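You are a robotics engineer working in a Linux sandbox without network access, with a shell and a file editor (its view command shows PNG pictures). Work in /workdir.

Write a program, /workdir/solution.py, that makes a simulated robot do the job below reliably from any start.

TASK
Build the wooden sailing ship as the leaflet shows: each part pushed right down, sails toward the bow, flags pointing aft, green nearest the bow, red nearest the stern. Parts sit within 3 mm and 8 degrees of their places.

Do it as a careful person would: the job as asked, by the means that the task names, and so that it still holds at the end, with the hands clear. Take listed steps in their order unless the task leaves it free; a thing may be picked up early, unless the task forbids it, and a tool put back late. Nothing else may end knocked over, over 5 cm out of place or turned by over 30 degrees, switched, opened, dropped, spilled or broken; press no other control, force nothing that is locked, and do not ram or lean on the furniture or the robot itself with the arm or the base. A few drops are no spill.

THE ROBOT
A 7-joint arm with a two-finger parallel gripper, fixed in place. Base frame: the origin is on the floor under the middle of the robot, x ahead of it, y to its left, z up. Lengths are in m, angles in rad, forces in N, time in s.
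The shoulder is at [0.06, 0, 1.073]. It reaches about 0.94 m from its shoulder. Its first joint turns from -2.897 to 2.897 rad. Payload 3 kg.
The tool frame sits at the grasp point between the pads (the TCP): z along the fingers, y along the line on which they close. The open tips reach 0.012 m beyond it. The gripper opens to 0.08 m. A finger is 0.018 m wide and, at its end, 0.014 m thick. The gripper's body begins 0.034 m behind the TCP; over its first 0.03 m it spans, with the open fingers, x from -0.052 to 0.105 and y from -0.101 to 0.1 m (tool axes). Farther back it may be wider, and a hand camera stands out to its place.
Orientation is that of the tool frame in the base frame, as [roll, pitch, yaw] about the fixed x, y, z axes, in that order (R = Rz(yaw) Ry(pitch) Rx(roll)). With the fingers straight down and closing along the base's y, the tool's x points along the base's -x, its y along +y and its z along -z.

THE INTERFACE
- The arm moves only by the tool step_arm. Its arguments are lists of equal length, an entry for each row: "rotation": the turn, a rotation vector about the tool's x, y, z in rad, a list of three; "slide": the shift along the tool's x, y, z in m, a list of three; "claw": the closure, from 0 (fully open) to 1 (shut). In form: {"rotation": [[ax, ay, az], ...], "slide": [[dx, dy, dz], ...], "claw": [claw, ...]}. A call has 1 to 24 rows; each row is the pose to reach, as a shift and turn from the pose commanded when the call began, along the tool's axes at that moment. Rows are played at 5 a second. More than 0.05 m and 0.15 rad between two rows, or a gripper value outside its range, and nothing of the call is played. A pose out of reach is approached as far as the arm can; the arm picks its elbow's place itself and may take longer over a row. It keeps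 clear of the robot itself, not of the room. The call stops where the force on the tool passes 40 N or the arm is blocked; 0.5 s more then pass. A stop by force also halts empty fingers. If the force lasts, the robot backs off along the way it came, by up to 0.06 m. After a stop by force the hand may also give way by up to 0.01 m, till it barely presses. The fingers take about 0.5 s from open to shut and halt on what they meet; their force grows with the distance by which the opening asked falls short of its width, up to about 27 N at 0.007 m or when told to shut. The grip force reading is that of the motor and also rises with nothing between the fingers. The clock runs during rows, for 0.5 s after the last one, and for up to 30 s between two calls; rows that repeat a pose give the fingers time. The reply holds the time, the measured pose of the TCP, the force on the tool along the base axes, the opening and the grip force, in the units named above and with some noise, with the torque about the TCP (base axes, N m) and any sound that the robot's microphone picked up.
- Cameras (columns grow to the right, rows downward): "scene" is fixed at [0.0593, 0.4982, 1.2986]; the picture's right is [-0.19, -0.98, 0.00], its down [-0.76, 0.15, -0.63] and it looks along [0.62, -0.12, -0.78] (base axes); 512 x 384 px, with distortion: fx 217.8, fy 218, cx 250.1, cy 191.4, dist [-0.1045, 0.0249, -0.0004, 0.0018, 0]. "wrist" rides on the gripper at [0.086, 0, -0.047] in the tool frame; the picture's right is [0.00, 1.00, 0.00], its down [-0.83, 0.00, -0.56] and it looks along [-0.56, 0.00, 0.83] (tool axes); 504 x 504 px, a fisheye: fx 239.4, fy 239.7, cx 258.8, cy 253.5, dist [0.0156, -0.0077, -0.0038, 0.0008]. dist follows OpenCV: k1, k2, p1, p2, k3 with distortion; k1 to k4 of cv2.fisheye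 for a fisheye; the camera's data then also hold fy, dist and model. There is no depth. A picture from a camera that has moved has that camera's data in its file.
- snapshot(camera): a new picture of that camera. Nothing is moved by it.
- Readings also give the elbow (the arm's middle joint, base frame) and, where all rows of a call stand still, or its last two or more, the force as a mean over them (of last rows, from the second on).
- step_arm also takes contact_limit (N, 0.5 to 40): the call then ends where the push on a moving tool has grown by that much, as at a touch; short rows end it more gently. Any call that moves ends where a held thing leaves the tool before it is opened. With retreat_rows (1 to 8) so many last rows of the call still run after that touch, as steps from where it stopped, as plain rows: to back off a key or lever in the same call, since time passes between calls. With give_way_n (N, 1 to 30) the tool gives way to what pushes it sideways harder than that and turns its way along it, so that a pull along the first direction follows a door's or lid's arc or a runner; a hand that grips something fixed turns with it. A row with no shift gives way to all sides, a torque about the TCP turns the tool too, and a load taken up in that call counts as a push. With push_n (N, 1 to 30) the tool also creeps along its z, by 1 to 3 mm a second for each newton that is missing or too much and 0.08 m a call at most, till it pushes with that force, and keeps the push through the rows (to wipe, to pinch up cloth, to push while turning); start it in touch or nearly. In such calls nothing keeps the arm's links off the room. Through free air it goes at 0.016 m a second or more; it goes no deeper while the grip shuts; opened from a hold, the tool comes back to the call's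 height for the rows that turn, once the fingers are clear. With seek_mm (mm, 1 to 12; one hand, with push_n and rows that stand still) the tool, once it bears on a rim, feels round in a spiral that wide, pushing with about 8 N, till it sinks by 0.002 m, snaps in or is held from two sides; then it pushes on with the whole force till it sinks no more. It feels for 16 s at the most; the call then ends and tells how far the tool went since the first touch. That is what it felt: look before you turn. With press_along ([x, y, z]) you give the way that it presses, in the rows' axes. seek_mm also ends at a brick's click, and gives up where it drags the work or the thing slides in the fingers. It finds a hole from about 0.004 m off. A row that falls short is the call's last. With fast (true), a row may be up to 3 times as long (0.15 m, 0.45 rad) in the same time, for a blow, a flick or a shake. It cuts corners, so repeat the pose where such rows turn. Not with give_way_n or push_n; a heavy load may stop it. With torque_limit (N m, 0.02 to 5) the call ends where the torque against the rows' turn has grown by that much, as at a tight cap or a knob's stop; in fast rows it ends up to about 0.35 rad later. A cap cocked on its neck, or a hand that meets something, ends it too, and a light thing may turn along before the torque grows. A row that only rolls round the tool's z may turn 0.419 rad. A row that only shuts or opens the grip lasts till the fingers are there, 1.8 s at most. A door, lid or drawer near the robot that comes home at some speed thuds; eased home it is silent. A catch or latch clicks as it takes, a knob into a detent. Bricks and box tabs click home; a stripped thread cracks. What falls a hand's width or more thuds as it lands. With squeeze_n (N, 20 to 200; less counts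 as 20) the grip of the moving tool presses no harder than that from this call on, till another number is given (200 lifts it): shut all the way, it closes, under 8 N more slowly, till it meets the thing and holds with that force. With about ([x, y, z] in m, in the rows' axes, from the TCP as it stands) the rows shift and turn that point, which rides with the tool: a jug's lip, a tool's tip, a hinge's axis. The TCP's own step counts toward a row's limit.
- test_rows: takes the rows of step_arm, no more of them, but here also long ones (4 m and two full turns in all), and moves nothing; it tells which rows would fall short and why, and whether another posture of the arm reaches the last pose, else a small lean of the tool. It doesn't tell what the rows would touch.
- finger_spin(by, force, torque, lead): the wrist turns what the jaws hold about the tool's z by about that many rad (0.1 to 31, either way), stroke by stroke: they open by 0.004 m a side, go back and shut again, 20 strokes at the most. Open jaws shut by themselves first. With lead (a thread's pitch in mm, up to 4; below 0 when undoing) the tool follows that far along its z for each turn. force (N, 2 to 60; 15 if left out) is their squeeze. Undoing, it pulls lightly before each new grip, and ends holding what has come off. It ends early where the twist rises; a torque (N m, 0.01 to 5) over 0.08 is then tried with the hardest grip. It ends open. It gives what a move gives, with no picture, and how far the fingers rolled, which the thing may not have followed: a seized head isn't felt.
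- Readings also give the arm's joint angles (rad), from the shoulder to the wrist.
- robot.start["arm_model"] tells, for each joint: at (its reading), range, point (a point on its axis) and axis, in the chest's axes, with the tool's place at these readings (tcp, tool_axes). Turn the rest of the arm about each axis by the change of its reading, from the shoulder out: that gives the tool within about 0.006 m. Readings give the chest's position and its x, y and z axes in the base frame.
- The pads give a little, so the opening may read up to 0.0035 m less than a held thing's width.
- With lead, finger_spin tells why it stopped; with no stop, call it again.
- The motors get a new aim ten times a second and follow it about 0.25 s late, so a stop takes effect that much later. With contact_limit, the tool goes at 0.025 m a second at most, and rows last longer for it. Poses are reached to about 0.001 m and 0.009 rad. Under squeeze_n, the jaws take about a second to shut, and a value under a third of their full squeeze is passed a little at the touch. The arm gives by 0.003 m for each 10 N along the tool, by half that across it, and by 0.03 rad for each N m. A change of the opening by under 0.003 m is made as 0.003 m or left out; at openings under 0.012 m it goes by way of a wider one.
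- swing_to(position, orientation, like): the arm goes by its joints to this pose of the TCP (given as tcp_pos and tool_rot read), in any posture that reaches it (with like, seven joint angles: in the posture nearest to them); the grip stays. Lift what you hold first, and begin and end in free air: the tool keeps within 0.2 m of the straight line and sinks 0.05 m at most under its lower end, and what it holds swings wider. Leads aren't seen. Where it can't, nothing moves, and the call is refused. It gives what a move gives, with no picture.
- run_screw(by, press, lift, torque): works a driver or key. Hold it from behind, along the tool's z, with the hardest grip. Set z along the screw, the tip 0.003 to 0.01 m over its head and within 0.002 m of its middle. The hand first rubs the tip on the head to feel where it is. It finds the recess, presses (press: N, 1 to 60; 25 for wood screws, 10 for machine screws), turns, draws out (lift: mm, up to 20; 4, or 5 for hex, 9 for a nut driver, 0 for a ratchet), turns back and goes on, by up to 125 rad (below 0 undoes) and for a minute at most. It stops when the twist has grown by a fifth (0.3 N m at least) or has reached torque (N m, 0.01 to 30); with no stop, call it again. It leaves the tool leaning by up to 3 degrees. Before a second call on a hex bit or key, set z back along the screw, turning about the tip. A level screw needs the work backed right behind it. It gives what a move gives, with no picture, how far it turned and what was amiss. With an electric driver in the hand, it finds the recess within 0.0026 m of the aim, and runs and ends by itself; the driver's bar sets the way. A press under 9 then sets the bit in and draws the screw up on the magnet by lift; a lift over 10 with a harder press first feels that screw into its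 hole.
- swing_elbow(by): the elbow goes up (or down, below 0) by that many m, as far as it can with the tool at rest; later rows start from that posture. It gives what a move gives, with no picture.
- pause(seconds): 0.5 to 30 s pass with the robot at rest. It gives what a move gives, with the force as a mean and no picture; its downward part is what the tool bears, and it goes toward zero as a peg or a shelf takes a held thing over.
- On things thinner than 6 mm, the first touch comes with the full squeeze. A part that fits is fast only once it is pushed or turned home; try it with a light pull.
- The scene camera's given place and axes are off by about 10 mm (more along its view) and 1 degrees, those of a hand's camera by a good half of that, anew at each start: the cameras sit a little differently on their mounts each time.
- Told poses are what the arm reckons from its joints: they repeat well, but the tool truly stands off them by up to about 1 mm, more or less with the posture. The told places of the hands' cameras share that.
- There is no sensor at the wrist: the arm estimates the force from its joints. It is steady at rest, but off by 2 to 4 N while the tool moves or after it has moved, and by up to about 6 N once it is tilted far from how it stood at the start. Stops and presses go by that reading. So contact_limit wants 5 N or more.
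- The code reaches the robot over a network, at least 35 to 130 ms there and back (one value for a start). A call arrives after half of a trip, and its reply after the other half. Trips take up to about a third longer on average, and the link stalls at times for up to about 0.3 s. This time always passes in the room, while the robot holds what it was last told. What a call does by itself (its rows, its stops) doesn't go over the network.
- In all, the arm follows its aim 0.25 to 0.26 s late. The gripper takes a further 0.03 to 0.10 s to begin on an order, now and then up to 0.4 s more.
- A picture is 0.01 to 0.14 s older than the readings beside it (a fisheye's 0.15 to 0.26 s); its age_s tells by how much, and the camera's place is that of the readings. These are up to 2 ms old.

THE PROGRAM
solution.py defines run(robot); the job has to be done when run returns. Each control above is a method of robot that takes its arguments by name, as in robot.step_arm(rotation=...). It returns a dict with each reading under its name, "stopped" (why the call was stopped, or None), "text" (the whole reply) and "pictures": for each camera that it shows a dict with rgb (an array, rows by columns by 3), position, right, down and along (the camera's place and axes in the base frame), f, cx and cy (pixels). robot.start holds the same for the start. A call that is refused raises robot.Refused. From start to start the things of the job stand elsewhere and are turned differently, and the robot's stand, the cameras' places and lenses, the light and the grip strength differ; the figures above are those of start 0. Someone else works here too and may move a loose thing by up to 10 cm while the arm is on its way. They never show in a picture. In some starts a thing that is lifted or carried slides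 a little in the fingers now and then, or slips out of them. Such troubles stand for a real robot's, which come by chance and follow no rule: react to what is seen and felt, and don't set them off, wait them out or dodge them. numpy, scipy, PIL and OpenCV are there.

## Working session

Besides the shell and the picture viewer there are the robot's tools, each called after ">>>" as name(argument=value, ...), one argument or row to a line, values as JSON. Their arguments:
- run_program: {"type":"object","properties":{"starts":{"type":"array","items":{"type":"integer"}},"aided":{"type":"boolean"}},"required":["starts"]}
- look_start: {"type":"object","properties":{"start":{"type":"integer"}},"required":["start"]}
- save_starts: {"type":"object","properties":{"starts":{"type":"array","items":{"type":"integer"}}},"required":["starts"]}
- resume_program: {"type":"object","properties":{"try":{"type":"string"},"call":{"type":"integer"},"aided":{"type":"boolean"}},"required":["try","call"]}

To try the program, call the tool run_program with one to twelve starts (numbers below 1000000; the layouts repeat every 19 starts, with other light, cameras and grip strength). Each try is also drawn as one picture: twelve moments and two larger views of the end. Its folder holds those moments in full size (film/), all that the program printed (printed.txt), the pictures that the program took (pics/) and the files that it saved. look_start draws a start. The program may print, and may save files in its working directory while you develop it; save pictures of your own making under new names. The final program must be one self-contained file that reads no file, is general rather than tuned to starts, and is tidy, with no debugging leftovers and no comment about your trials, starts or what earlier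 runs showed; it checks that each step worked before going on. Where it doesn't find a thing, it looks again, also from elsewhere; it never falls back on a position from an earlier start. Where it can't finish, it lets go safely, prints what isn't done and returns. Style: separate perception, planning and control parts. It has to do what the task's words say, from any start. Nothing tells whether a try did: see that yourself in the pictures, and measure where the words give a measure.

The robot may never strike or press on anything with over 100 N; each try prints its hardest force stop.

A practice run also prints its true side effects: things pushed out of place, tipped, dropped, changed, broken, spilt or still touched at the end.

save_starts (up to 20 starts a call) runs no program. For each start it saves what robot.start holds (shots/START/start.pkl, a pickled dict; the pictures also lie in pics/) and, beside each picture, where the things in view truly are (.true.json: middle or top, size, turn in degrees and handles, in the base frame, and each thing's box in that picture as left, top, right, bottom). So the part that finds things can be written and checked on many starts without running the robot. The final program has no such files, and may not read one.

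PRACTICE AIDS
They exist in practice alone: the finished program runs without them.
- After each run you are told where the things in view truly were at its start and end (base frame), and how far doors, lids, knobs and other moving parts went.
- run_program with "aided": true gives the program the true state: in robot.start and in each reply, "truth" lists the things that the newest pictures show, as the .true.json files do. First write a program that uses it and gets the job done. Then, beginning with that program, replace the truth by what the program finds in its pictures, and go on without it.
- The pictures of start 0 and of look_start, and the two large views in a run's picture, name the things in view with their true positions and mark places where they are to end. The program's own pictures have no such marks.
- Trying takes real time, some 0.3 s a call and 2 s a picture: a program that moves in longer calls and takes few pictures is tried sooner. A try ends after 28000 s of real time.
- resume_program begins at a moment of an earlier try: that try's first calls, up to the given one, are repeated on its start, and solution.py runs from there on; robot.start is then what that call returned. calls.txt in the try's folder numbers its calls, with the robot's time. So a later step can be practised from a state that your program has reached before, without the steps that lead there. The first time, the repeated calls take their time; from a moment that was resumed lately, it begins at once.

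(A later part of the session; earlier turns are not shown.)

```bash
cd /workdir && cat src/a_geom.py src/b_shape.py src/b2_parts.py src/b3_kinds.py
```

```text
import functools
import itertools

import cv2
import numpy as np
from scipy import ndimage
from scipy.spatial import ConvexHull, cKDTree
from scipy.spatial.transform import Rotation

# =============================================================================
# Geometry. Poses are 4 x 4 matrices, lengths are in metres.
# =============================================================================

MM = 1e-3
DEG = np.pi / 180
EX, EY, EZ = np.eye(3)
TOOL_DOWN = np.diag([-1.0, 1.0, -1.0])


def unit(v):
    v = np.asarray(v, float)
    return v / (np.linalg.norm(v, axis=-1, keepdims=True) + 1e-12)


def turn(vector):
    return Rotation.from_rotvec(vector).as_matrix()


def turn_vector(matrix):
    return Rotation.from_matrix(matrix).as_rotvec()


def pose(rotation=None, position=(0, 0, 0)):
    T = np.eye(4)
    if rotation is not None:
        T[:3, :3] = rotation
    T[:3, 3] = position
    return T


def inverse(T):
    return pose(T[:3, :3].T, -T[:3, :3].T @ T[:3, 3])


def apply(T, points):
    return np.asarray(points) @ T[:3, :3].T + T[:3, 3]


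def shifted(T, offset):
    return pose(T[:3, :3], T[:3, 3] + offset)


def nudged(T, twist, pivot=None):
    """T shifted by twist[:3] and turned by twist[3:] about pivot, all in the outer frame."""
    pivot = T[:3, 3] if pivot is None else pivot
    R = turn(twist[3:])
    return pose(R @ T[:3, :3], R @ (T[:3, 3] - pivot) + pivot + twist[:3])


def gap(A, B):
    """Distance and angle between two poses."""
    return np.linalg.norm(A[:3, 3] - B[:3, 3]), np.linalg.norm(turn_vector(A[:3, :3].T @ B[:3, :3]))


def between(A, B, share):
    spin = turn_vector(B[:3, :3] @ A[:3, :3].T)
    return nudged(A, share * np.r_[B[:3, 3] - A[:3, 3], spin])


def heading(v):
    return np.arctan2(v[1], v[0])


def level(angle):
    return np.array([np.cos(angle), np.sin(angle), 0.0])


def angle_between(a, b):
    return np.arccos(np.clip(np.sum(unit(a) * unit(b), axis=-1), -1, 1))


def aligning(a, b):
    """The smallest rotation that takes direction a to direction b."""
    axis = np.cross(unit(a), unit(b))
    if np.linalg.norm(axis) < 1e-8:
        axis = np.cross(a, EY if abs(unit(a)[1]) < 0.9 else EX)
    return turn(unit(axis) * angle_between(a, b))


# =============================================================================
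# Shapes: every thing is a union of convex solids
# =============================================================================

class Solid:
    """A convex solid, lofted through rings of corner points that are given in mm."""

    def __init__(self, rings, material, outlined=True, mark=False):
        rings = np.asarray(rings, float) * MM
        self.material, self.outlined, self.mark = material, outlined, mark
        self.corners = rings.reshape(-1, 3)
        index = np.arange(len(self.corners)).reshape(rings.shape[:2])
        following = np.roll(index, -1, 1)
        sides = np.stack([index[:-1], following[:-1], following[1:], index[1:]], -1).reshape(-1, 4)
        self.faces = [index[0], index[-1], *sides]
        normals, middles = [], []
        for face in self.faces:
            ring = self.corners[face] - self.corners[face].mean(0)
            normal = unit(np.cross(ring, np.roll(ring, -1, 0)).sum(0) / MM ** 2)
            middles.append(self.corners[face].mean(0))
            normals.append(normal * np.sign(normal @ (middles[-1] - self.corners.mean(0))))
        self.normals = np.array(normals)
        self.offsets = np.sum(self.normals * middles, 1)

    def edges(self):
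        """Both ends of each edge and the normals of its two faces."""
        faces_of = {}
        for k, face in enumerate(self.faces):
            for ends in zip(face, np.roll(face, -1)):
                faces_of.setdefault(tuple(sorted(ends)), []).append(k)
        return [(*self.corners[list(ends)], *self.normals[faces]) for ends, faces in faces_of.items()]

    def wire(self):
        """Points along all edges."""
        return np.concatenate([np.linspace(a, b, int(np.linalg.norm(b - a) / 0.01) + 2) for a, b, _, _ in self.edges()])

    def skin(self, spacing, rng):
        """Points spread over the surface, and their normals."""
        points, normals = [], []
        for face, normal in zip(self.faces, self.normals):
            first, *others = self.corners[face]
            for b, c in zip(others, others[1:]):
                count = int(np.linalg.norm(np.cross(b - first, c - first)) / 2 / spacing ** 2 + rng.random())
                uv = (rng.random(2) + np.outer(np.arange(count), (0.7548777, 0.5698403))) % 1
                uv = np.where(uv.sum(1, keepdims=True) > 1, 1 - uv, uv)
                points.append(first + uv @ np.array([b - first, c - first]))
                normals.append(np.tile(normal, (count, 1)))
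        return np.concatenate(points), np.concatenate(normals)


def rectangle(x0, x1, y0, y1, z):
    return [(x0, y0, z), (x1, y0, z), (x1, y1, z), (x0, y1, z)]


def box(x, y, z, material, **options):
    """A box; each extent is a pair of ends, or a width about zero."""
    (x0, x1), (y0, y1), (z0, z1) = [e if np.ndim(e) else (-e / 2, e / 2) for e in (x, y, z)]
    return Solid([rectangle(x0, x1, y0, y1, z0), rectangle(x0, x1, y0, y1, z1)], material, **options)


def peg(x, y, widths, heights, material, **options):
    """An upright square bar with these widths at these heights."""
    rings = [rectangle(x - w / 2, x + w / 2, y - w / 2, y + w / 2, z) for w, z in zip(widths, heights)]
    return Solid(rings, material, **options)


def rod(a, b, radius, material, end_radius=None, sides=12, **options):
    axis = unit(np.subtract(b, a))
    u = unit(np.cross(axis, EX if abs(axis[0]) < 0.9 else EY))
    angles = np.arange(sides) * 2 * np.pi / sides
    circle = (np.outer(np.cos(angles), u) + np.outer(np.sin(angles), np.cross(axis, u))) * (1 + 1.6 / sides ** 2)
    return Solid([a + radius * circle, b + (end_radius or radius) * circle], material, **options)


def mirrored(half, z):
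    """A level ring from its port half."""
    return [(x, y, z) for x, y in half] + [(x, -y, z) for x, y in half[::-1] if y > 0]


class Shape:
    """Solids with points along their edges and on their surface.

    Marks (holes, windows) are only seen and hide nothing; hems are further lines that show as edges.
    """

    def __init__(self, solids, spacing=1.5 * MM, hems=()):
        self.solids, self.spacing = solids, spacing
        bulk = [s for s in solids if not s.mark]
        self.normals = np.concatenate([s.normals for s in bulk]).astype(np.float32)
        self.offsets = np.concatenate([s.offsets for s in bulk]).astype(np.float32)
        self.firsts = np.cumsum([0] + [len(s.offsets) for s in bulk[:-1]])
        self.corners = np.concatenate([s.corners for s in bulk])
        self.outmost = self.corners[ConvexHull(self.corners).vertices]
        self.middle = (self.corners.min(0) + self.corners.max(0)) / 2
        self.radius = np.linalg.norm(self.corners - self.middle, axis=1).max()
        self._sample_edges(hems)
        self._sample_skin()

    def _sample_edges(self, hems):
        edges = [edge for solid in self.solids if solid.outlined for edge in solid.edges()]
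        edges += [(a, b, EZ, -EZ) for hem in hems for a, b in itertools.pairwise(np.array(hem) * MM)]
        rows = []
        for a, b, left, right in edges:
            length = np.linalg.norm(b - a)
            if length > 0.8 * MM:
                count = max(1, int(length / self.spacing + 0.37))
                rows += [(a + (b - a) * (k + 0.5) / count, unit(b - a), left, right) for k in range(count)]
        rows = np.array(rows).reshape(-1, 4, 3)
        self.edge_points, self.edge_tangents, self.edge_left, self.edge_right = rows.transpose(1, 0, 2)
        self.edge_sharp = np.sum(self.edge_left * self.edge_right, 1) < 0.6

    def _sample_skin(self):
        rng = np.random.default_rng(0)
        skins = [s.skin(self.spacing, rng) for s in self.solids]
        points, normals = (np.concatenate(x) for x in zip(*skins))
        materials = np.repeat([s.material for s in self.solids], [len(p) for p, _ in skins])
        outside = self.clearance(points + 0.1 * MM * normals) > 0
        for solid in self.solids:
            if solid.mark:
                under = (points @ solid.normals.T - solid.offsets).max(1) < 0.3 * MM
                outside &= ~under | (materials == solid.material)
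        order = rng.permutation(np.flatnonzero(outside))
        self.skin_points, self.skin_normals, self.skin_materials = points[order], normals[order], materials[order]

    def clearance(self, points):
        """A lower bound of each point's distance to the shape; negative inside."""
        heights = self.normals @ points.astype(np.float32).T - self.offsets[:, None]
        return np.maximum.reduceat(heights, self.firsts).min(0)

    def hides(self, eye, points, grow=0.0):
        """Whether the shape, grown by so much, stands between the eye and each point."""
        rays = eye - points
        share = np.clip(np.sum((self.middle - points) * rays, 1) / np.sum(rays * rays, 1), 0, 1)
        near = np.linalg.norm(points + share[:, None] * rays - self.middle, axis=1) < self.radius + 2 * abs(grow)
        hidden = np.zeros(len(points), bool)
        if near.any():
            start = self.normals @ points[near].astype(np.float32).T - self.offsets[:, None] - np.float32(grow)
            rate = self.normals @ rays[near].astype(np.float32).T
            rate[rate == 0] = 1e-9
            crossing = -start / rate
            enter = np.maximum.reduceat(np.where(rate < 0, crossing, 0), self.firsts)
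            leave = np.minimum.reduceat(np.where(rate > 0, crossing, 1), self.firsts)
            hidden[near] = (np.maximum(enter, 0) < np.minimum(leave, 1)).any(0)
        return hidden


class Body:
    """A shape at a pose."""

    def __init__(self, shape, at):
        self.shape, self.pose = shape, at

    @property
    def middle(self):
        return apply(self.pose, self.shape.middle)

    @property
    def skin(self):
        return apply(self.pose, self.shape.skin_points)

    def clearance(self, points):
        return self.shape.clearance(apply(inverse(self.pose), points))

    def hides(self, eye, points, grow=0.0):
        back = inverse(self.pose)
        return self.shape.hides(apply(back, eye), apply(back, points), grow)


# =============================================================================
# The kit and the hand (mm). A part's origin is the foot of its socket or tenon, its x points to the bow.
# =============================================================================

BENCH, PINE, TEAK, CLOTH, DARK, YELLOW, RED, GREEN, GREY = range(9)
BENCH_Z = 0.74
DECK = 70
MAST_X = (100, 0, -95)
RAIL = [(-191.3, 35.1), (-150, 41.4), (-95, 46.3), (-20, 48.7), (50, 47.6), (100, 42.6), (140, 33.5), (170, 20), (202, 1.5)]


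def stud(x, y, foot, top, material=TEAK):
    """The kit's square peg with its bevelled end."""
    return peg(x, y, (8, 8, 5.7), (foot, top - 2, top), material)


def hole(x, width, z):
    return peg(x, 0, (width, width), (z - 0.05, z + 0.05), DARK, mark=True)


def hull_shape():
    deck = np.array(mirrored(RAIL, DECK)) * (0.995, 0.98, 1)
    plank = deck - 0.5 * EZ
    solids = [Solid([deck * (0.85, 0.4, 0.3), deck * (0.97, 0.93, 0.65), plank], DARK, outlined=False),
              Solid([plank, deck], PINE, outlined=False),
              box((-126, 136), 86, (0, 12), DARK, outlined=False),
              box((-110, 120), 30, (12, 25), DARK, outlined=False),
              rod((165, 0, 71.5), (245.5, 0, 97.7), 4, TEAK, 2.6)]
    solids += [stud(x, y, DECK, DECK + 8) for x, y in ((-170, 0), (-138, 0), (-58, 0), (-38, 0), (52, 24), (52, -24))]
    solids += [hole(x, 8.2, DECK) for x in MAST_X]
    rail = mirrored(RAIL, DECK + 1.4)
    return Shape(solids, 3 * MM, [rail + rail[:1]])


def cabin_shape():
    return Shape([box(56, 53.6, (0, 26.6), GREY), box(59.6, 57.5, (26.6, 30), TEAK), stud(12, 0, 30, 38)], 2 * MM)


def boat_shape():
    rim = np.array(mirrored([(-29.3, 0), (-20.7, 8.5), (-9, 11.3), (9, 11.3), (20.7, 8.5), (29.3, 0)], 17))
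    well = rim * (0.84, 0.72, 1)
    thwarts = [box((x - 2.1, x + 2.1), 15.4, (17, 17.4), PINE, mark=True) for x in (-11, 0, 11)]
    return Shape([Solid([rim * (0.8, 0.58, 0), rim - 1.5 * EZ, rim * (0.98, 0.95, 1)], TEAK),
                  Solid([well - 0.05 * EZ, well + 0.05 * EZ], GREY, mark=True, outlined=False), *thwarts])


def helm_shape():
    spokes = 9.5 * np.exp(1j * np.arange(9) * np.pi / 4)
    wheel = [rod((0, a.real, 25.4 + a.imag), (0, b.real, 25.4 + b.imag), 1.2, YELLOW, sides=4, outlined=False)
             for a, b in [*itertools.pairwise(spokes), *zip(1.26 * spokes[:4], 1.26 * spokes[4:8])]]
    rim = [(0, 10.5 * np.sin(a), 25.4 + 10.5 * np.cos(a)) for a in np.linspace(-2.4, 2.4, 13)]
    return Shape([box(15.7, 15.7, (0, 13.9), DARK), *wheel], MM, [rim])


def cannon_shape():
    return Shape([box(16.2, 21.5, (0, 11.6), DARK), rod((0, 10.4, 15.7), (0, -20, 17.8), 4.1, YELLOW, 3.5)], MM)


def mast_shape(length):
    collar = length - 26
    return Shape([peg(0, 0, (5.7, 8, 8), (0, 2, 14), TEAK), rod((0, 0, 14), (0, 0, 16.5), 7.6, DARK),
                  rod((0, 0, 16.5), (0, 0, collar - 4), 5.9, TEAK), rod((0, 0, collar - 4), (0, 0, collar), 7.6, DARK),
                  stud(0, 0, collar, length)])


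def topmast_shape():
    return Shape([rod((0, 0, 0), (0, 0, 17.9), 13.6, DARK, sides=16), rod((0, 0, 17.9), (0, 0, 58), 5.4, TEAK),
                  rod((0, 0, 58), (0, 0, 62), 7.4, DARK), stud(0, 0, 62, 87)])


def sail_shape(yard, head, foot, drop):
    def cloth(down, across):
        belly = (1 - across ** 2) * (20 * down - 16.8 * down ** 2)
        return 12.1 + 11.5 * down - 5.9 * down ** 2 + belly, across * (head + down * (foot - head)), 6 - down * (6 + drop)

    solids = [box((-16.9, 7.9), 17.8, (0, 12), TEAK), hole(0, 8.8, 12), hole(0, 8.8, 0),
              rod((11, -yard, 7), (11, yard, 7), 2.95, TEAK)]
    for (top, low), (left, right) in itertools.product(((0, 0.45), (0.45, 0.98)), ((-0.98, -0.4), (-0.4, 0.4), (0.4, 0.98))):
        patch = np.array([cloth(top, left), cloth(top, right), cloth(low, right), cloth(low, left)])
        solids.append(Solid([patch - 0.4 * EX, patch + 0.4 * EX], CLOTH, outlined=False))
    side = (0.08, 0.3, 0.55, 0.8)
    hem = [cloth(d, -1) for d in side] + [cloth(1, a) for a in np.linspace(-1, 1, 7)] + [cloth(d, 1) for d in side[::-1]]
    return Shape(solids, 2 * MM, [hem])


def flag_shape(colour):
    pennant = Solid([[(-1, y, 19), (-1, y, 35.6), (-27.2, y, 27.5)] for y in (-0.4, 0.4)], colour)
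    return Shape([box(14.7, 14.7, (0, 15.7), colour), rod((0, 0, 15.7), (0, 0, 35.8), 1.6, GREY, sides=8), pennant], MM)


def sail_rack_shape(seat):
    posts = [box((x - 6.8, x + 6.8), 13.6, (11, seat), PINE) for x in (-55, 0, 55)]
    pins = [peg(x, 0, (7.2, 7.2, 5.2), (seat, seat + 8, seat + 10), PINE) for x in (-55, 0, 55)]
    return Shape([box((-80, 88), 59.5, (0, 11), PINE), *posts, *pins], 3 * MM)


def mast_rack_shape():
    return Shape([box(149.8, 49.7, (0, 21.5), PINE)], 3 * MM)


def leaflet_shape():
    """The leaflet with its stand; its origin is the middle of its foot, and it leans back along y."""
    return Shape([Solid([rectangle(-225, 225, -4, 180, 0), rectangle(-225, 225, 156, 180, 298)], GREY)], 10 * MM)


def finger_shape():
    """The finger on the tool's +y side; the face of its pad is at y = 0."""
    return Shape([box(17.8, (0, 13.6), (-8, 9.6), DARK),
                  Solid([rectangle(-9, 9, 7, 14, -6.5), rectangle(-10.5, 10.5, 15, 25.5, -23)], GREY),
                  box(21, (10, 25.5), (-36, -23), GREY)])


def palm_shape():
    """The gripper's body, its camera and the wrist's last link."""
    return Shape([Solid([rectangle(-21, 21, -102, 102, -34), rectangle(-32, 32, -104, 104, -108)], GREY),
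                  box((-53, -25), 36, (-82, -45), DARK), box((74, 108), 36, (-84, -44), DARK),
                  Solid([rectangle(74, 80, -8, 8, -62), rectangle(25, 80, -8, 8, -100)], DARK),
                  rod((0, 0, -108), (0, 0, -165), 46, GREY), box(66, (-95, 98), (-152, -108), GREY)], 10 * MM)


FINGER = finger_shape()
PALM = palm_shape()
PALM_FRONT = Shape(PALM.solids[:1], 20 * MM)


def fingers_at(tool, opening):
    return [Body(FINGER, tool @ pose(turn(EZ * side)) @ pose(None, EY * opening / 2)) for side in (0, np.pi)]


class Kind:
    """A kind of thing, of which the kit has count.

    alike: turns about its z, in degrees, after which it looks much the same.
    slots: for a rack, the kinds that it holds and their places in mm.
    """

    def __init__(self, name, shape, count, alike=(), slots=None):
        self.name, self.shape, self.count, self.alike, self.slots = name, shape, count, alike, slots
        self.rests = self.resting_poses() if slots is None else [(np.eye(4), 1.0)]

    def resting_poses(self):
        """The poses in which it stays on a level top at z = 0, each with the tilt that would topple it."""
        shape = self.shape
        centre = np.average(shape.skin_points, 0, np.where(shape.skin_materials == CLOTH, 0.15, 1))
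        rests = []
        for *outward, offset in ConvexHull(shape.corners).equations:
            if all(T[2, :3] @ outward > -0.998 for T, _ in rests):
                T = pose(aligning(outward, -EZ), -offset * EZ)
                corners, (x, y, height) = apply(T, shape.corners), apply(T, centre)
                support = ConvexHull(corners[corners[:, 2] < 0.3 * MM, :2], qhull_options="QJ")
                margin = -(support.equations @ (x, y, 1)).max()
                if margin > 0:
                    rests.append((shifted(T, (-x, -y, 0)), np.arctan2(margin, height)))
        return rests


QUARTERS, ROUND = (90, 180, 270), (-30, 30)
CABIN = Kind("cabin", cabin_shape(), 1, QUARTERS)
BOAT = Kind("lifeboat", boat_shape(), 1)
HELM = Kind("helm", helm_shape(), 1, (90,))
CANNON = Kind("cannon", cannon_shape(), 2, (180,))
SHORT_MAST = Kind("short mast", mast_shape(112), 2, ROUND)
LONG_MAST = Kind("long mast", mast_shape(132), 1, ROUND)
LARGE_SAIL = Kind("large sail", sail_shape(63.8, 55, 61.8, 38.2), 3)
TOPMAST = Kind("topmast", topmast_shape(), 3, ROUND)
SMALL_SAIL = Kind("small sail", sail_shape(47.8, 40.3, 45.4, 29.3), 3)
FLAGS = [Kind(f"{name} flag", flag_shape(colour), 1, QUARTERS)
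         for name, colour in (("green", GREEN), ("yellow", YELLOW), ("red", RED))]
PARTS = [CABIN, BOAT, HELM, CANNON, SHORT_MAST, LONG_MAST, LARGE_SAIL, TOPMAST, SMALL_SAIL, *FLAGS]
HULL = Kind("hull", hull_shape(), 1, slots=[])
RACKS = [Kind("mast rack", mast_rack_shape(), 1, slots=[(k, (x, 0, 7)) for k in (SHORT_MAST, LONG_MAST) for x in (-50, 0, 50)]),
         *(Kind(f"rack of the {k.name}s", sail_rack_shape(seat), 1, (180,), [(k, (x, 0, seat)) for x in (-55, 0, 55)])
           for k, seat in ((LARGE_SAIL, 58.9), (SMALL_SAIL, 48.9)))]


class Thing(Body):
    """A thing of the kit, where it is believed to be."""

    def __init__(self, kind, at):
        super().__init__(kind.shape, at)
        self.kind, self.merit = kind, 0.0
```

```bash
cd /workdir && cat src/c_cam.py src/d_fit.py src/e_find.py
```

```text
# =============================================================================
# Perception: pictures
# =============================================================================

# Per material: ranges of log brightness against the bench, of hue in degrees and of saturation.
TONES = {BENCH: ((-0.5, 9), (-999, 999), (-9, 0.085)), PINE: ((-1.5, 9), (45, 69), (0.22, 0.9)),
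         TEAK: ((-9, 9), (28, 60), (0.17, 9)), CLOTH: ((-1.3, 9), (57, 85), (0.09, 0.32)),
         DARK: ((-9, -0.7), (-999, 999), (-9, 0.35)), YELLOW: ((-9, 9), (64, 88), (0.3, 9)),
         RED: ((-9, 9), (-12, 16), (0.17, 9)), GREEN: ((-9, 9), (125, 215), (0.12, 9))}
TONE_BLUR = (0.35, 8, 0.06)


def material_map(rgb):
    """For each pixel, how well it fits each material (0 to 255), whatever the light and the colour cast."""
    logs = np.log(rgb + 6)
    glaring = (rgb > 245).any(2) & (rgb > 215).all(2)
    pale = ~glaring & (logs[..., 2] > np.percentile(logs[::4, ::4, 2], 93) - 0.45)
    tone = cv2.transform(logs, np.array([[1 / 3, 1 / 3, 1 / 3], [1, -1, 0], [0, 1, -1]]))
    light, warm, green = cv2.split(tone - np.median(tone[pale][::7], 0))
    saturation = np.hypot(warm, green) * ~glaring
    plain = ((saturation < 0.05) & (light > -0.8)).astype(np.float32)
    light -= cv2.blur(plain * light, (41, 41)) / (cv2.blur(plain, (41, 41)) + 0.03)
    measures = light, (np.degrees(np.arctan2(green, warm)) + 90) % 360 - 90, saturation
    fits = np.empty(light.shape + (len(TONES),), np.uint8)
    for material, ranges in TONES.items():
        margins = [np.minimum(m - low, high - m) / blur for m, (low, high), blur in zip(measures, ranges, TONE_BLUR)]
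        fits[..., material] = 255 * np.clip(np.minimum.reduce(margins) + 0.5, 0, 1)
    return fits


class View:
    """A picture of the hand's fisheye camera, with the tool's pose and opening at that moment."""

    mount_error = np.eye(4)

    def __init__(self, picture, tool, opening):
        axes = np.array([picture["right"], picture["down"], picture["along"]], float).T
        self.told = pose(Rotation.from_matrix(axes).as_matrix(), picture["position"])
        self.tool, self.opening = tool, opening
        self.focal = np.array([picture["f"], picture["fy"]], np.float32)
        self.centre = np.array([picture["cx"], picture["cy"]], np.float32)
        self.dist = np.array(picture["dist"], np.float32)
        self.rgb = np.asarray(picture["rgb"])
        self.smooth = cv2.GaussianBlur(self.rgb.astype(np.float32), (0, 0), 0.55)
        self.hand = fingers_at(tool, opening) + [Body(PALM_FRONT, tool)]
        self._mask_made_for = None

    @property
    def camera(self):
        return self.told @ View.mount_error

    @property
    def eye(self):
        return self.camera[:3, 3]

    def materials(self):
        return material_map(self.smooth)

    def lens(self):
        """The pixels inside the lens's circle."""
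        inside = np.zeros(self.rgb.shape[:2], np.uint8)
        cv2.circle(inside, np.round(self.centre).astype(int), int(1.05 * self.focal[0]), 1, -1)
        return np.pad(inside[4:-4, 4:-4], 4) > 0

    @property
    def mask(self):
        """The pixels that show the room rather than the hand."""
        if self._mask_made_for is not View.mount_error:
            hand = cv2.dilate(self.covered_by(self.hand).astype(np.uint8), np.ones((5, 5)))
            self._mask, self._mask_made_for = self.lens & (hand == 0), View.mount_error
        return self._mask

    @property
    def bare(self):
        """The pixels that surely show the bare bench."""
        return self.mask & (cv2.erode(np.ascontiguousarray(self.materials[..., BENCH]), np.ones((3, 3))) > 150)

    def covered_by(self, bodies):
        """The pixels in which the bodies appear."""
        covered = np.zeros(self.rgb.shape[:2], np.uint8)
        for body in bodies:
            for solid in body.shape.solids:
                local = apply(inverse(self.camera) @ body.pose, solid.wire)
                local = local[local[:, 2] > 0.1 * np.linalg.norm(local, axis=1)]
                if len(local) > 2:
                    ring = local[cv2.convexHull((local[:, :2] / local[:, 2:]).astype(np.float32), returnPoints=False)[:, 0]]
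                    fine = np.linspace(ring, np.roll(ring, -1, 0), 8, endpoint=False, axis=1).reshape(-1, 3)
                    cv2.fillPoly(covered, [np.round(self.pixels(fine) * 8).astype(np.int32)], 1, shift=3)
        return covered > 0

    def pixels(self, local):
        """Pixel of points that are given in the camera's own frame."""
        radius = np.sqrt(local[..., 0] ** 2 + local[..., 1] ** 2) + 1e-9
        angle = np.arctan2(radius, local[..., 2])
        square, k = angle * angle, self.dist
        scale = angle * (1 + square * (k[0] + square * (k[1] + square * (k[2] + square * k[3])))) / radius
        return local[..., :2] * scale[..., None] * self.focal + self.centre

    def project(self, points):
        return self.pixels(apply(inverse(self.camera).astype(points.dtype), points))

    def index(self, points):
        """Rows and columns of the pixels at which points appear."""
        pixels = (self.project(points) + 0.5).astype(np.int32)
        return pixels[..., 1].clip(0, self.rgb.shape[0] - 1), pixels[..., 0].clip(0, self.rgb.shape[1] - 1)

    def shows(self, points):
        """Whether points are inside the picture and not behind the hand."""
        at = self.index(points)
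        shown = self.mask[at]
        close = np.flatnonzero(~shown & self.lens[at] & (np.linalg.norm(points - self.eye, axis=1) < 0.16))
        for body in self.hand if len(close) else ():
            close = close[~body.hides(self.eye, points[close], 0.8 * MM)]
        shown[close] = True
        return shown


def sample(image, pixels):
    """Values of an image between its pixels; zero outside of it."""
    flat = pixels.reshape(-1, 2).astype(np.float32)
    padded = np.resize(flat, (len(flat) // 1024 + 1, 1024, 2))
    values = cv2.remap(image, padded, None, cv2.INTER_LINEAR)
    return values.reshape((-1,) + image.shape[2:])[:len(flat)].reshape(pixels.shape[:-1] + image.shape[2:])


# =============================================================================
# Perception: fitting shapes to the edges in pictures
# =============================================================================

def visible_edges(view, body, others):
    """Points and tangents, in the body's frame, of the edges that the view should show."""
    shape, eye = body.shape, view.camera[:3, 3]
    own_eye = apply(inverse(body.pose), eye)
    rays = unit(own_eye - shape.edge_points)
    left, right = np.sum(shape.edge_left * rays, 1), np.sum(shape.edge_right * rays, 1)
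    keep = np.flatnonzero(((left > 0) != (right > 0)) | (shape.edge_sharp & (np.minimum(left, right) > 0.25)))
    outward = unit(shape.edge_left[keep] + shape.edge_right[keep])
    lifted = shape.edge_points[keep] + 0.3 * MM * rays[keep] + 0.02 * MM * outward
    keep = keep[~shape.hides(own_eye, lifted, -0.05 * MM)]
    keep = keep[view.shows(apply(body.pose, shape.edge_points[keep]))]
    for other in others:
        if other is not body and len(keep):
            keep = keep[~other.hides(eye, apply(body.pose, shape.edge_points[keep]), 0.5 * MM)]
    return shape.edge_points[keep], shape.edge_tangents[keep]


class EdgeMatch:
    """Model edge points in one view, each with the picture's edges that lie across it within reach pixels."""

    def __init__(self, view, body, others, reach):
        self.view, self.body = view, body
        self.points, tangents = visible_edges(view, body, others)
        start = view.project(apply(body.pose, self.points))
        along = view.project(apply(body.pose, self.points + MM * tangents)) - start
        lengths = np.linalg.norm(along, axis=1)
        along = unit(along)
        self.across = along[:, ::-1] * (1, -1)
        self.origin = np.sum(start * self.across, 1)
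        steps = np.arange(-reach - 1.0, reach + 1.1, 0.5)
        line = start[:, None] + steps[:, None] * self.across[:, None]
        profile = sum(sample(view.smooth, line + k * along[:, None]) for k in (-0.9, 0, 0.9)) / 3
        slope = np.linalg.norm(profile[:, 2:] - profile[:, :-2], axis=2)
        shade = np.linalg.norm(profile[:, 2:] + profile[:, :-2], axis=2).mean(1, keepdims=True) / 2
        before, here, after = slope[:, :-2], slope[:, 1:-1], slope[:, 2:]
        peak = (here > before) & (here >= after)
        self.places = steps[2:-2] + 0.25 * np.where(peak, (after - before) / (2 * here - before - after + 1e-6), 0)
        contrast = here / (0.06 * shade + 3.0)
        self.strength = peak * contrast ** 4 / (1 + contrast ** 4) * contrast ** 0.3
        self.weight = np.minimum(lengths * body.shape.spacing / MM / 3, 1)

    def terms(self, tolerance):
        """World points, pixels per metre of their motion, offsets to the matched edges, and weights."""
        world = apply(self.body.pose, self.points)
        pixels = self.view.project(world[:, None] + 0.1 * MM * np.eye(4)[:, 1:])
        across = np.sum(pixels * self.across[:, None], 2)
        offsets = self.places + (self.origin - across[:, 0])[:, None]
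        merit = self.strength / (1 + (offsets / tolerance) ** 2) ** 2
        best = np.arange(len(world)), merit.argmax(1)
        return world, (across[:, 1:] - across[:, :1]) / (0.1 * MM), offsets[best], np.minimum(merit[best], 1) * self.weight

    def support(self):
        """How much of the model's outline the picture confirms, and how much was in view."""
        return self.terms(1.2)[3].sum(), self.weight.sum()


def twist_jacobian(world, gradient, pivot):
    return np.concatenate([gradient, np.cross(world - pivot, gradient)], 1)


def fit(body, views, others=(), reaches=(5, 3, 2), spread=(5 * MM,) * 3 + (0.2,) * 3, axes=None):
    """Moves the body onto its edges in the views and returns the share of its outline that is confirmed.

    spread tells how far the pose may be off: three shifts and three turns, along the given axes.
    """
    first, pivot = body.pose, body.middle
    basis = np.kron(np.eye(2), np.eye(3) if axes is None else axes)
    stiffness = basis @ np.diag(1 / np.square(spread)) @ basis.T
    for reach in reaches:
        matches = [EdgeMatch(view, body, others, reach) for view in views]
        for tolerance in (reach, 0.7 * reach, 0.5 * reach):
            world, gradient, offset, weight = (np.concatenate(x) for x in zip(*[m.terms(tolerance) for m in matches]))
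            J = twist_jacobian(world, gradient, body.middle)
            drift = np.r_[body.middle - pivot, turn_vector(body.pose[:3, :3] @ first[:3, :3].T)]
            step = np.linalg.solve((J.T * weight) @ J + stiffness, (J.T * weight) @ offset - stiffness @ drift)
            body.pose = nudged(body.pose, step, body.middle)
    confirmed, seen = np.sum([m.support() for m in matches], 0)
    return confirmed / (seen + 3)


def calibrate(hull, views, others=()):
    """Finds how the camera truly sits on the hand, from views of the hull that differ in turn and tilt."""
    damping = np.diag(1 / np.square([0.02] * 3 + [0.05] * 3 + [0.01] * 3 + [0.02] * 3))
    standing = np.diag(1 / np.square([np.inf, np.inf, 0.1 * MM, 0.01 * DEG, 0.01 * DEG] + [np.inf] * 7))
    for reach in (9, 7, 5, 4, 3, 2, 2):
        matches = [EdgeMatch(view, hull, others, reach) for view in views]
        for tolerance in (reach, 0.7 * reach, 0.5 * reach):
            amiss = np.r_[0, 0, hull.pose[2, 3] - BENCH_Z, np.cross(EZ, hull.pose[:3, 2]), np.zeros(6)]
            normal, rhs = damping + standing, -standing @ amiss
            for match in matches:
                world, gradient, offset, weight = match.terms(tolerance)
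                camera = match.view.camera
                by_mount = -twist_jacobian(apply(inverse(camera), world), gradient @ camera[:3, :3], 0)
                J = np.concatenate([twist_jacobian(world, gradient, hull.pose[:3, 3]), by_mount], 1)
                normal += (J.T * weight) @ J
                rhs += (J.T * weight) @ offset
            step = np.linalg.solve(normal, rhs)
            hull.pose = nudged(hull.pose, step[:6])
            View.mount_error = View.mount_error @ pose(turn(step[9:]), step[6:9])
    confirmed, seen = np.sum([m.support() for m in matches], 0)
    return confirmed / seen


# =============================================================================
# Perception: finding the kit's things
# =============================================================================

class Volume:
    """A box of space above the bench, in cells.

    evidence[m] tells how well each cell fits material m in the views; evidence[BENCH] how likely it is filled at all.
    """

    CELL = 3 * MM

    def __init__(self, corner, size, views, screens):
        """corner is the pose of the box's low corner; screens are bodies known to block the sight."""
        self.frame = corner @ np.diag([self.CELL] * 3 + [1]) @ pose(None, (0.5, 0.5, 0.5))
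        self.unframe = np.linalg.inv(self.frame)
        self.counts = np.ceil(np.array(size) / self.CELL).astype(int)
        self.evidence = np.zeros((len(TONES), *self.counts), np.uint8)
        sights = [(view, view.bare, view.mask & ~view.covered_by(screens)) for view in views]
        nx, ny, nz = self.counts - 1
        for x, y in itertools.product(range(1, nx, 16), range(1, ny, 16)):
            self.fill(np.mgrid[x:min(x + 16, nx), y:min(y + 16, ny), :nz].reshape(3, -1).T, sights)

    def fill(self, cells, sights):
        """Drops the cells through which two views see the bare bench, and rates the others."""
        points = apply(self.frame, cells).astype(np.float32)
        middle = points.mean(0)
        sights = sorted(sights, key=lambda s: np.linalg.norm(s[0].eye - middle))
        sights = list(itertools.islice((s for s in sights if s[0].mask[s[0].index(points[::397])].any()), 10))
        doubts, left = np.zeros(len(points), np.uint8), np.arange(len(points))
        for view, bare, _ in sights:
            doubts[left] += bare[view.index(points[left])]
            left = left[doubts[left] < 2]
        points = points[left]
        total, weight = np.zeros((len(left), len(TONES)), np.float32), np.full(len(left), 0.2, np.float32)
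        for view, _, clear in sights:
            at = view.index(points)
            near = clear[at] / np.float32(np.sum((view.eye - middle) ** 2) / 0.05)
            total += near[:, None] * view.materials[at]
            weight += near
        total /= weight[:, None]
        total[:, BENCH] = np.clip(255 - 2 * total[:, BENCH], 2, 255)
        self.evidence[(slice(None), *cells[left].T)] = total.T / (1 + doubts[left])

    def cells_with(self, material, least):
        cells = np.flatnonzero(self.evidence[material] > 255 * least)
        return apply(self.frame, np.transpose(np.unravel_index(cells, self.counts)))

    def look_up(self, poses, points, materials):
        """The evidence (0 to 255) for the materials at the points, for each of the poses."""
        poses = (self.unframe @ poses)[:, :3].astype(np.float32)
        poses[:, :, 3] += 0.5
        points = np.c_[points, np.ones(len(points))].T.astype(np.float32)
        found = []
        for some in np.array_split(poses, len(poses) * points.size // 100000 + 1):
            flat = materials.astype(np.int32)
            for axis, count in enumerate(self.counts.tolist()):
                flat = flat * count + (some[:, axis] @ points).clip(0, count - 1).astype(np.int32)
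            found.append(self.evidence.take(flat))
        return np.concatenate(found)

    def erase(self, body, margin=CELL):
        """Takes out the cells that the body accounts for."""
        ends = apply(self.unframe @ body.pose, body.shape.corners)
        low, high = (np.maximum(e, 0).astype(int) for e in (ends.min(0) - margin / self.CELL, ends.max(0) + margin / self.CELL + 2))
        cells = np.argwhere(self.evidence[(BENCH, *map(slice, low, high))]) + low
        self.evidence[(slice(None), *cells[body.clearance(apply(self.frame, cells)) < margin].T)] = 0


@functools.cache
def probes(shape, count):
    """Points to test a pose with, and what to find there: the materials under the skin, and air beyond the edges."""
    shares = np.sqrt(np.bincount(shape.skin_materials, minlength=GREY)[:GREY] / len(shape.skin_materials))
    shares[shares < 0.25] = 0
    picks = [np.flatnonzero(shape.skin_materials == m)[:int(count * share / shares.sum())] for m, share in enumerate(shares)]
    picks = np.concatenate(picks)
    outward = unit(shape.edge_left + shape.edge_right + 0.3 * unit(shape.edge_points - shape.middle))
    around = np.random.default_rng(0).permutation(shape.edge_points + 7 * MM * outward)
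    around = around[shape.clearance(around) > 4 * MM][:count]
    return (np.r_[shape.skin_points[picks] - MM * shape.skin_normals[picks], around],
            np.r_[shape.skin_materials[picks], np.full(len(around), BENCH)])


def likeness(volume, shape, poses, count):
    """How well the volume shows the shape at each of the poses."""
    points, materials = probes(shape, count)
    groups = (materials[:, None] == np.unique(materials)).astype(np.float32)
    crowded, *each = (volume.look_up(poses, points, materials) @ (groups / groups.sum(0) / 255)).T
    sunk = BENCH_Z - (poses[:, 2, :3] @ shape.outmost.T).min(1) - poses[:, 2, 3]
    return np.exp(np.log(np.add(each, 0.02)).mean(0)) * abs(1 - crowded) ** 1.5 * np.clip(1.5 - sunk / (6 * MM), 0.05, 1)


def scatter(volume, kind, rng, tries, loosely):
    """Random poses that put the kind's most telling material on cells that show it: at rest on the bench, or anyhow."""
    shape = kind.shape
    material = max(set(shape.skin_materials) - {GREY}, key=lambda m: (m > DARK or m == CLOTH, np.sum(shape.skin_materials == m)))
    cells = volume.cells_with(material, 0.4)
    if not len(cells):
        return np.eye(4)[None]
    odds = np.array([margin * (len(kind.rests) if T[2, 2] > 0.99 else 1) + 0.03 for T, margin in kind.rests])
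    poses = rng.choice([T for T, _ in kind.rests], tries, p=odds / odds.sum())
    if loosely:
        poses[:, :3] = turn(rng.normal(0, (0.15, 0.4, 0), (tries, 3))) @ poses[:, :3]
    poses[:, :3] = turn(np.outer(rng.uniform(0, 2 * np.pi, tries), EZ)) @ poses[:, :3]
    anchors = rng.choice(shape.skin_points[shape.skin_materials == material], tries)
    anchors = (poses[:, :3, :3] @ anchors[..., None])[..., 0] + poses[:, :3, 3]
    cells = cells[np.argsort(cells[:, 2])]
    first, last = (np.searchsorted(cells[:, 2], BENCH_Z + anchors[:, 2] + z) for z in (-4 * MM, 0.09 if loosely else 4 * MM))
    chosen = cells[np.minimum(first + (rng.random(tries) ** 2 * (last - first)).astype(int), len(cells) - 1)]
    poses[:, :3, 3] += chosen - anchors
    if not loosely:
        poses[:, 2, 3] += BENCH_Z + anchors[:, 2] - chosen[:, 2]
    return poses


def propose(volume, kind, rng, count, loosely):
    """The likeliest poses of a kind, bred from random ones."""
    shape = kind.shape
    poses = scatter(volume, kind, rng, 60000, loosely)
    scores = likeness(volume, shape, poses, 30)
    play = 1.0 if loosely else 0.0
    for keep, brood, step in ((40, 25, 6), (20, 25, 5), (10, 30, 4), (6, 40, 3), (4, 40, 2), (2, 60, 1.2)):
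        poses = np.repeat(poses[distinct(shape, poses, scores, keep * count)], brood, 0)
        twists = rng.normal(size=(len(poses), 6)) * (1, 1, play, play, play, 1) * step * MM * np.repeat([1, 1.5 / shape.radius], 3)
        twists *= rng.random(twists.shape) < 0.6
        twists[::brood] = 0
        middles = poses[:, :3, :3] @ shape.middle + poses[:, :3, 3]
        poses[:, :3, :3] = turn(twists[:, 3:]) @ poses[:, :3, :3]
        poses[:, :3, 3] = middles + twists[:, :3] - poses[:, :3, :3] @ shape.middle
        scores = likeness(volume, shape, poses, 80 if step > 3 else 200)
    return [poses[k] for k in distinct(shape, poses, scores, count) if scores[k] > 0.12]


def distinct(shape, poses, scores, count):
    """The indices of the best poses: no two alike, and only a few at any one place."""
    order = np.argsort(-scores)[:4000]
    middles = (poses[order, :3, :3] @ shape.middle + poses[order, :3, 3]).T.astype(np.float32)
    turns = poses[order, :3, :3].reshape(-1, 9).astype(np.float32)
    merit, chosen = scores[order] + 1e-6, []
    while len(chosen) < count and merit.any():
        best = merit.argmax()
        chosen.append(order[best])
        apart = np.sqrt(np.square(middles - middles[:, best, None]).sum(0))
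        merit[apart < max(15 * MM, 0.6 * shape.radius)] *= 0.3 ** (1 / count ** 0.9)
        merit[(apart < 6 * MM) & (turns @ turns[best] > 2.85)] = 0
    return chosen


def nearest_views(views, point, count):
    showing = [view for view in views if view.mask[view.index(point)]]
    return sorted(showing, key=lambda view: np.linalg.norm(view.eye - point))[:count]


def neighbours(body, bodies, reach=0.06):
    """The other bodies that are near enough to hide a part of this one."""
    return [b for b in bodies if b is not body and b.clearance(body.middle[None])[0] < body.shape.radius + reach]


def colour_match(body, views, others):
    """How well the pixels that should show the body fit its materials."""
    shape = body.shape
    picks = np.flatnonzero(shape.skin_materials != GREY)[:250]
    points, normals = apply(body.pose, shape.skin_points[picks]), shape.skin_normals[picks] @ body.pose[:3, :3].T
    matched = shown = 0
    for view in views:
        facing = np.sum(normals * unit(view.eye - points), 1)
        seen = np.flatnonzero((facing > 0.2) & view.shows(points))
        for screen in (body, *others):
            seen = seen[~screen.hides(view.eye, points[seen] + 0.3 * MM * normals[seen])]
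        matched += facing[seen] @ view.materials[(*view.index(points[seen]), shape.skin_materials[picks[seen]])] / 255
        shown += facing[seen].sum()
    return matched / (shown + 5)


def settle(thing, views, others, reaches=(5, 3, 2), spread=(4 * MM,) * 3 + (0.15,) * 3, axes=None):
    """Fits the thing to the views and rates the result."""
    others = neighbours(thing, others)
    support = fit(thing, views, others, reaches, spread, axes) if views else 0
    thing.merit = support * np.sqrt(colour_match(thing, views, others))
    return thing


def best_variant(thing, views, others, rng=None, shakes=0):
    """The best fit among the turns in which the thing looks much the same and some random starts around it."""
    others = [other for other in others if other is not thing]
    variants = [Thing(thing.kind, thing.pose @ pose(turn(EZ * angle * DEG))) for angle in (0, *thing.kind.alike)]
    best = max((settle(variant, views, others) for variant in variants), key=lambda t: t.merit)
    for _ in range(shakes):
        twist = rng.normal(size=6) * np.repeat([2.5 * MM, 4 * MM / best.shape.radius], 3)
        shaken = settle(Thing(thing.kind, nudged(best.pose, twist, best.middle)), views, others)
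        best = max(best, shaken, key=lambda t: t.merit)
    return best


def overlap(a, b):
    """The larger share of either body's skin that lies inside the other or on it."""
    if np.linalg.norm(a.middle - b.middle) > a.shape.radius + b.shape.radius:
        return 0.0
    return max(np.mean(x.clearance(apply(y.pose, y.shape.skin_points[:300])) < 0.5 * MM) for x, y in ((a, b), (b, a)))


def fits_in(thing, others):
    """Whether the thing stands clear of the others, apart from sitting in a rack's slot."""
    return all(overlap(thing, other) < (0.3 if thing.kind in RACKS or other.kind in RACKS else 0.12) for other in others)


def slot_candidates(racks, kinds):
    return [Thing(kind, rack.pose @ pose(turn(EZ * angle * DEG), np.multiply(place, MM))) for rack in racks
            for kind, place in rack.kind.slots or () if kind in kinds for angle in (0, *rack.kind.alike)]


def find_things(volume, wanted, views, known, rng, log=None):
    """Looks for as many things of each kind as wanted tells, beside the known ones; the plainest are taken first."""
    found, missing = [], dict(wanted)

    def choose(candidates, least):
        candidates = [t for t in candidates if fits_in(t, known + found)]
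        for thing in candidates:
            settle(thing, nearest_views(views, thing.middle, 5), known + found, (6, 4, 2))
        for thing in sorted(candidates, key=lambda t: -t.merit - t.shape.radius):
            if missing[thing.kind] and thing.merit > 0.3 and fits_in(thing, known + found):
                shakes = 0 if thing.merit > 0.65 else 2 if thing.merit < least - 0.15 else 5
                thing = best_variant(thing, nearest_views(views, thing.middle, 6), known + found, rng, shakes)
                if log: log(least, thing, thing.merit > least)
                if thing.merit > least and fits_in(thing, known + found):
                    found.append(thing)
                    missing[thing.kind] -= 1
                    volume.erase(thing)

    def lacking(kinds):
        return [kind for kind in kinds if missing.get(kind)]

    def search(kinds, least, loosely):
        choose([Thing(kind, at) for kind in lacking(kinds)
                for at in propose(volume, kind, rng, 2 + 2 * missing[kind], loosely)], least)

    for least, loosely in ((0.6, False), (0.55, True), (0.5, False), (0.47, True), (0.45, True)):
        search(RACKS + [CABIN], least - 0.07, False)
        choose(slot_candidates(known + found, lacking(PARTS)), least - 0.07)
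        search([LARGE_SAIL, SMALL_SAIL], least, True)
        search([kind for kind in PARTS if CLOTH not in kind.shape.skin_materials], least, loosely)
    return found
```

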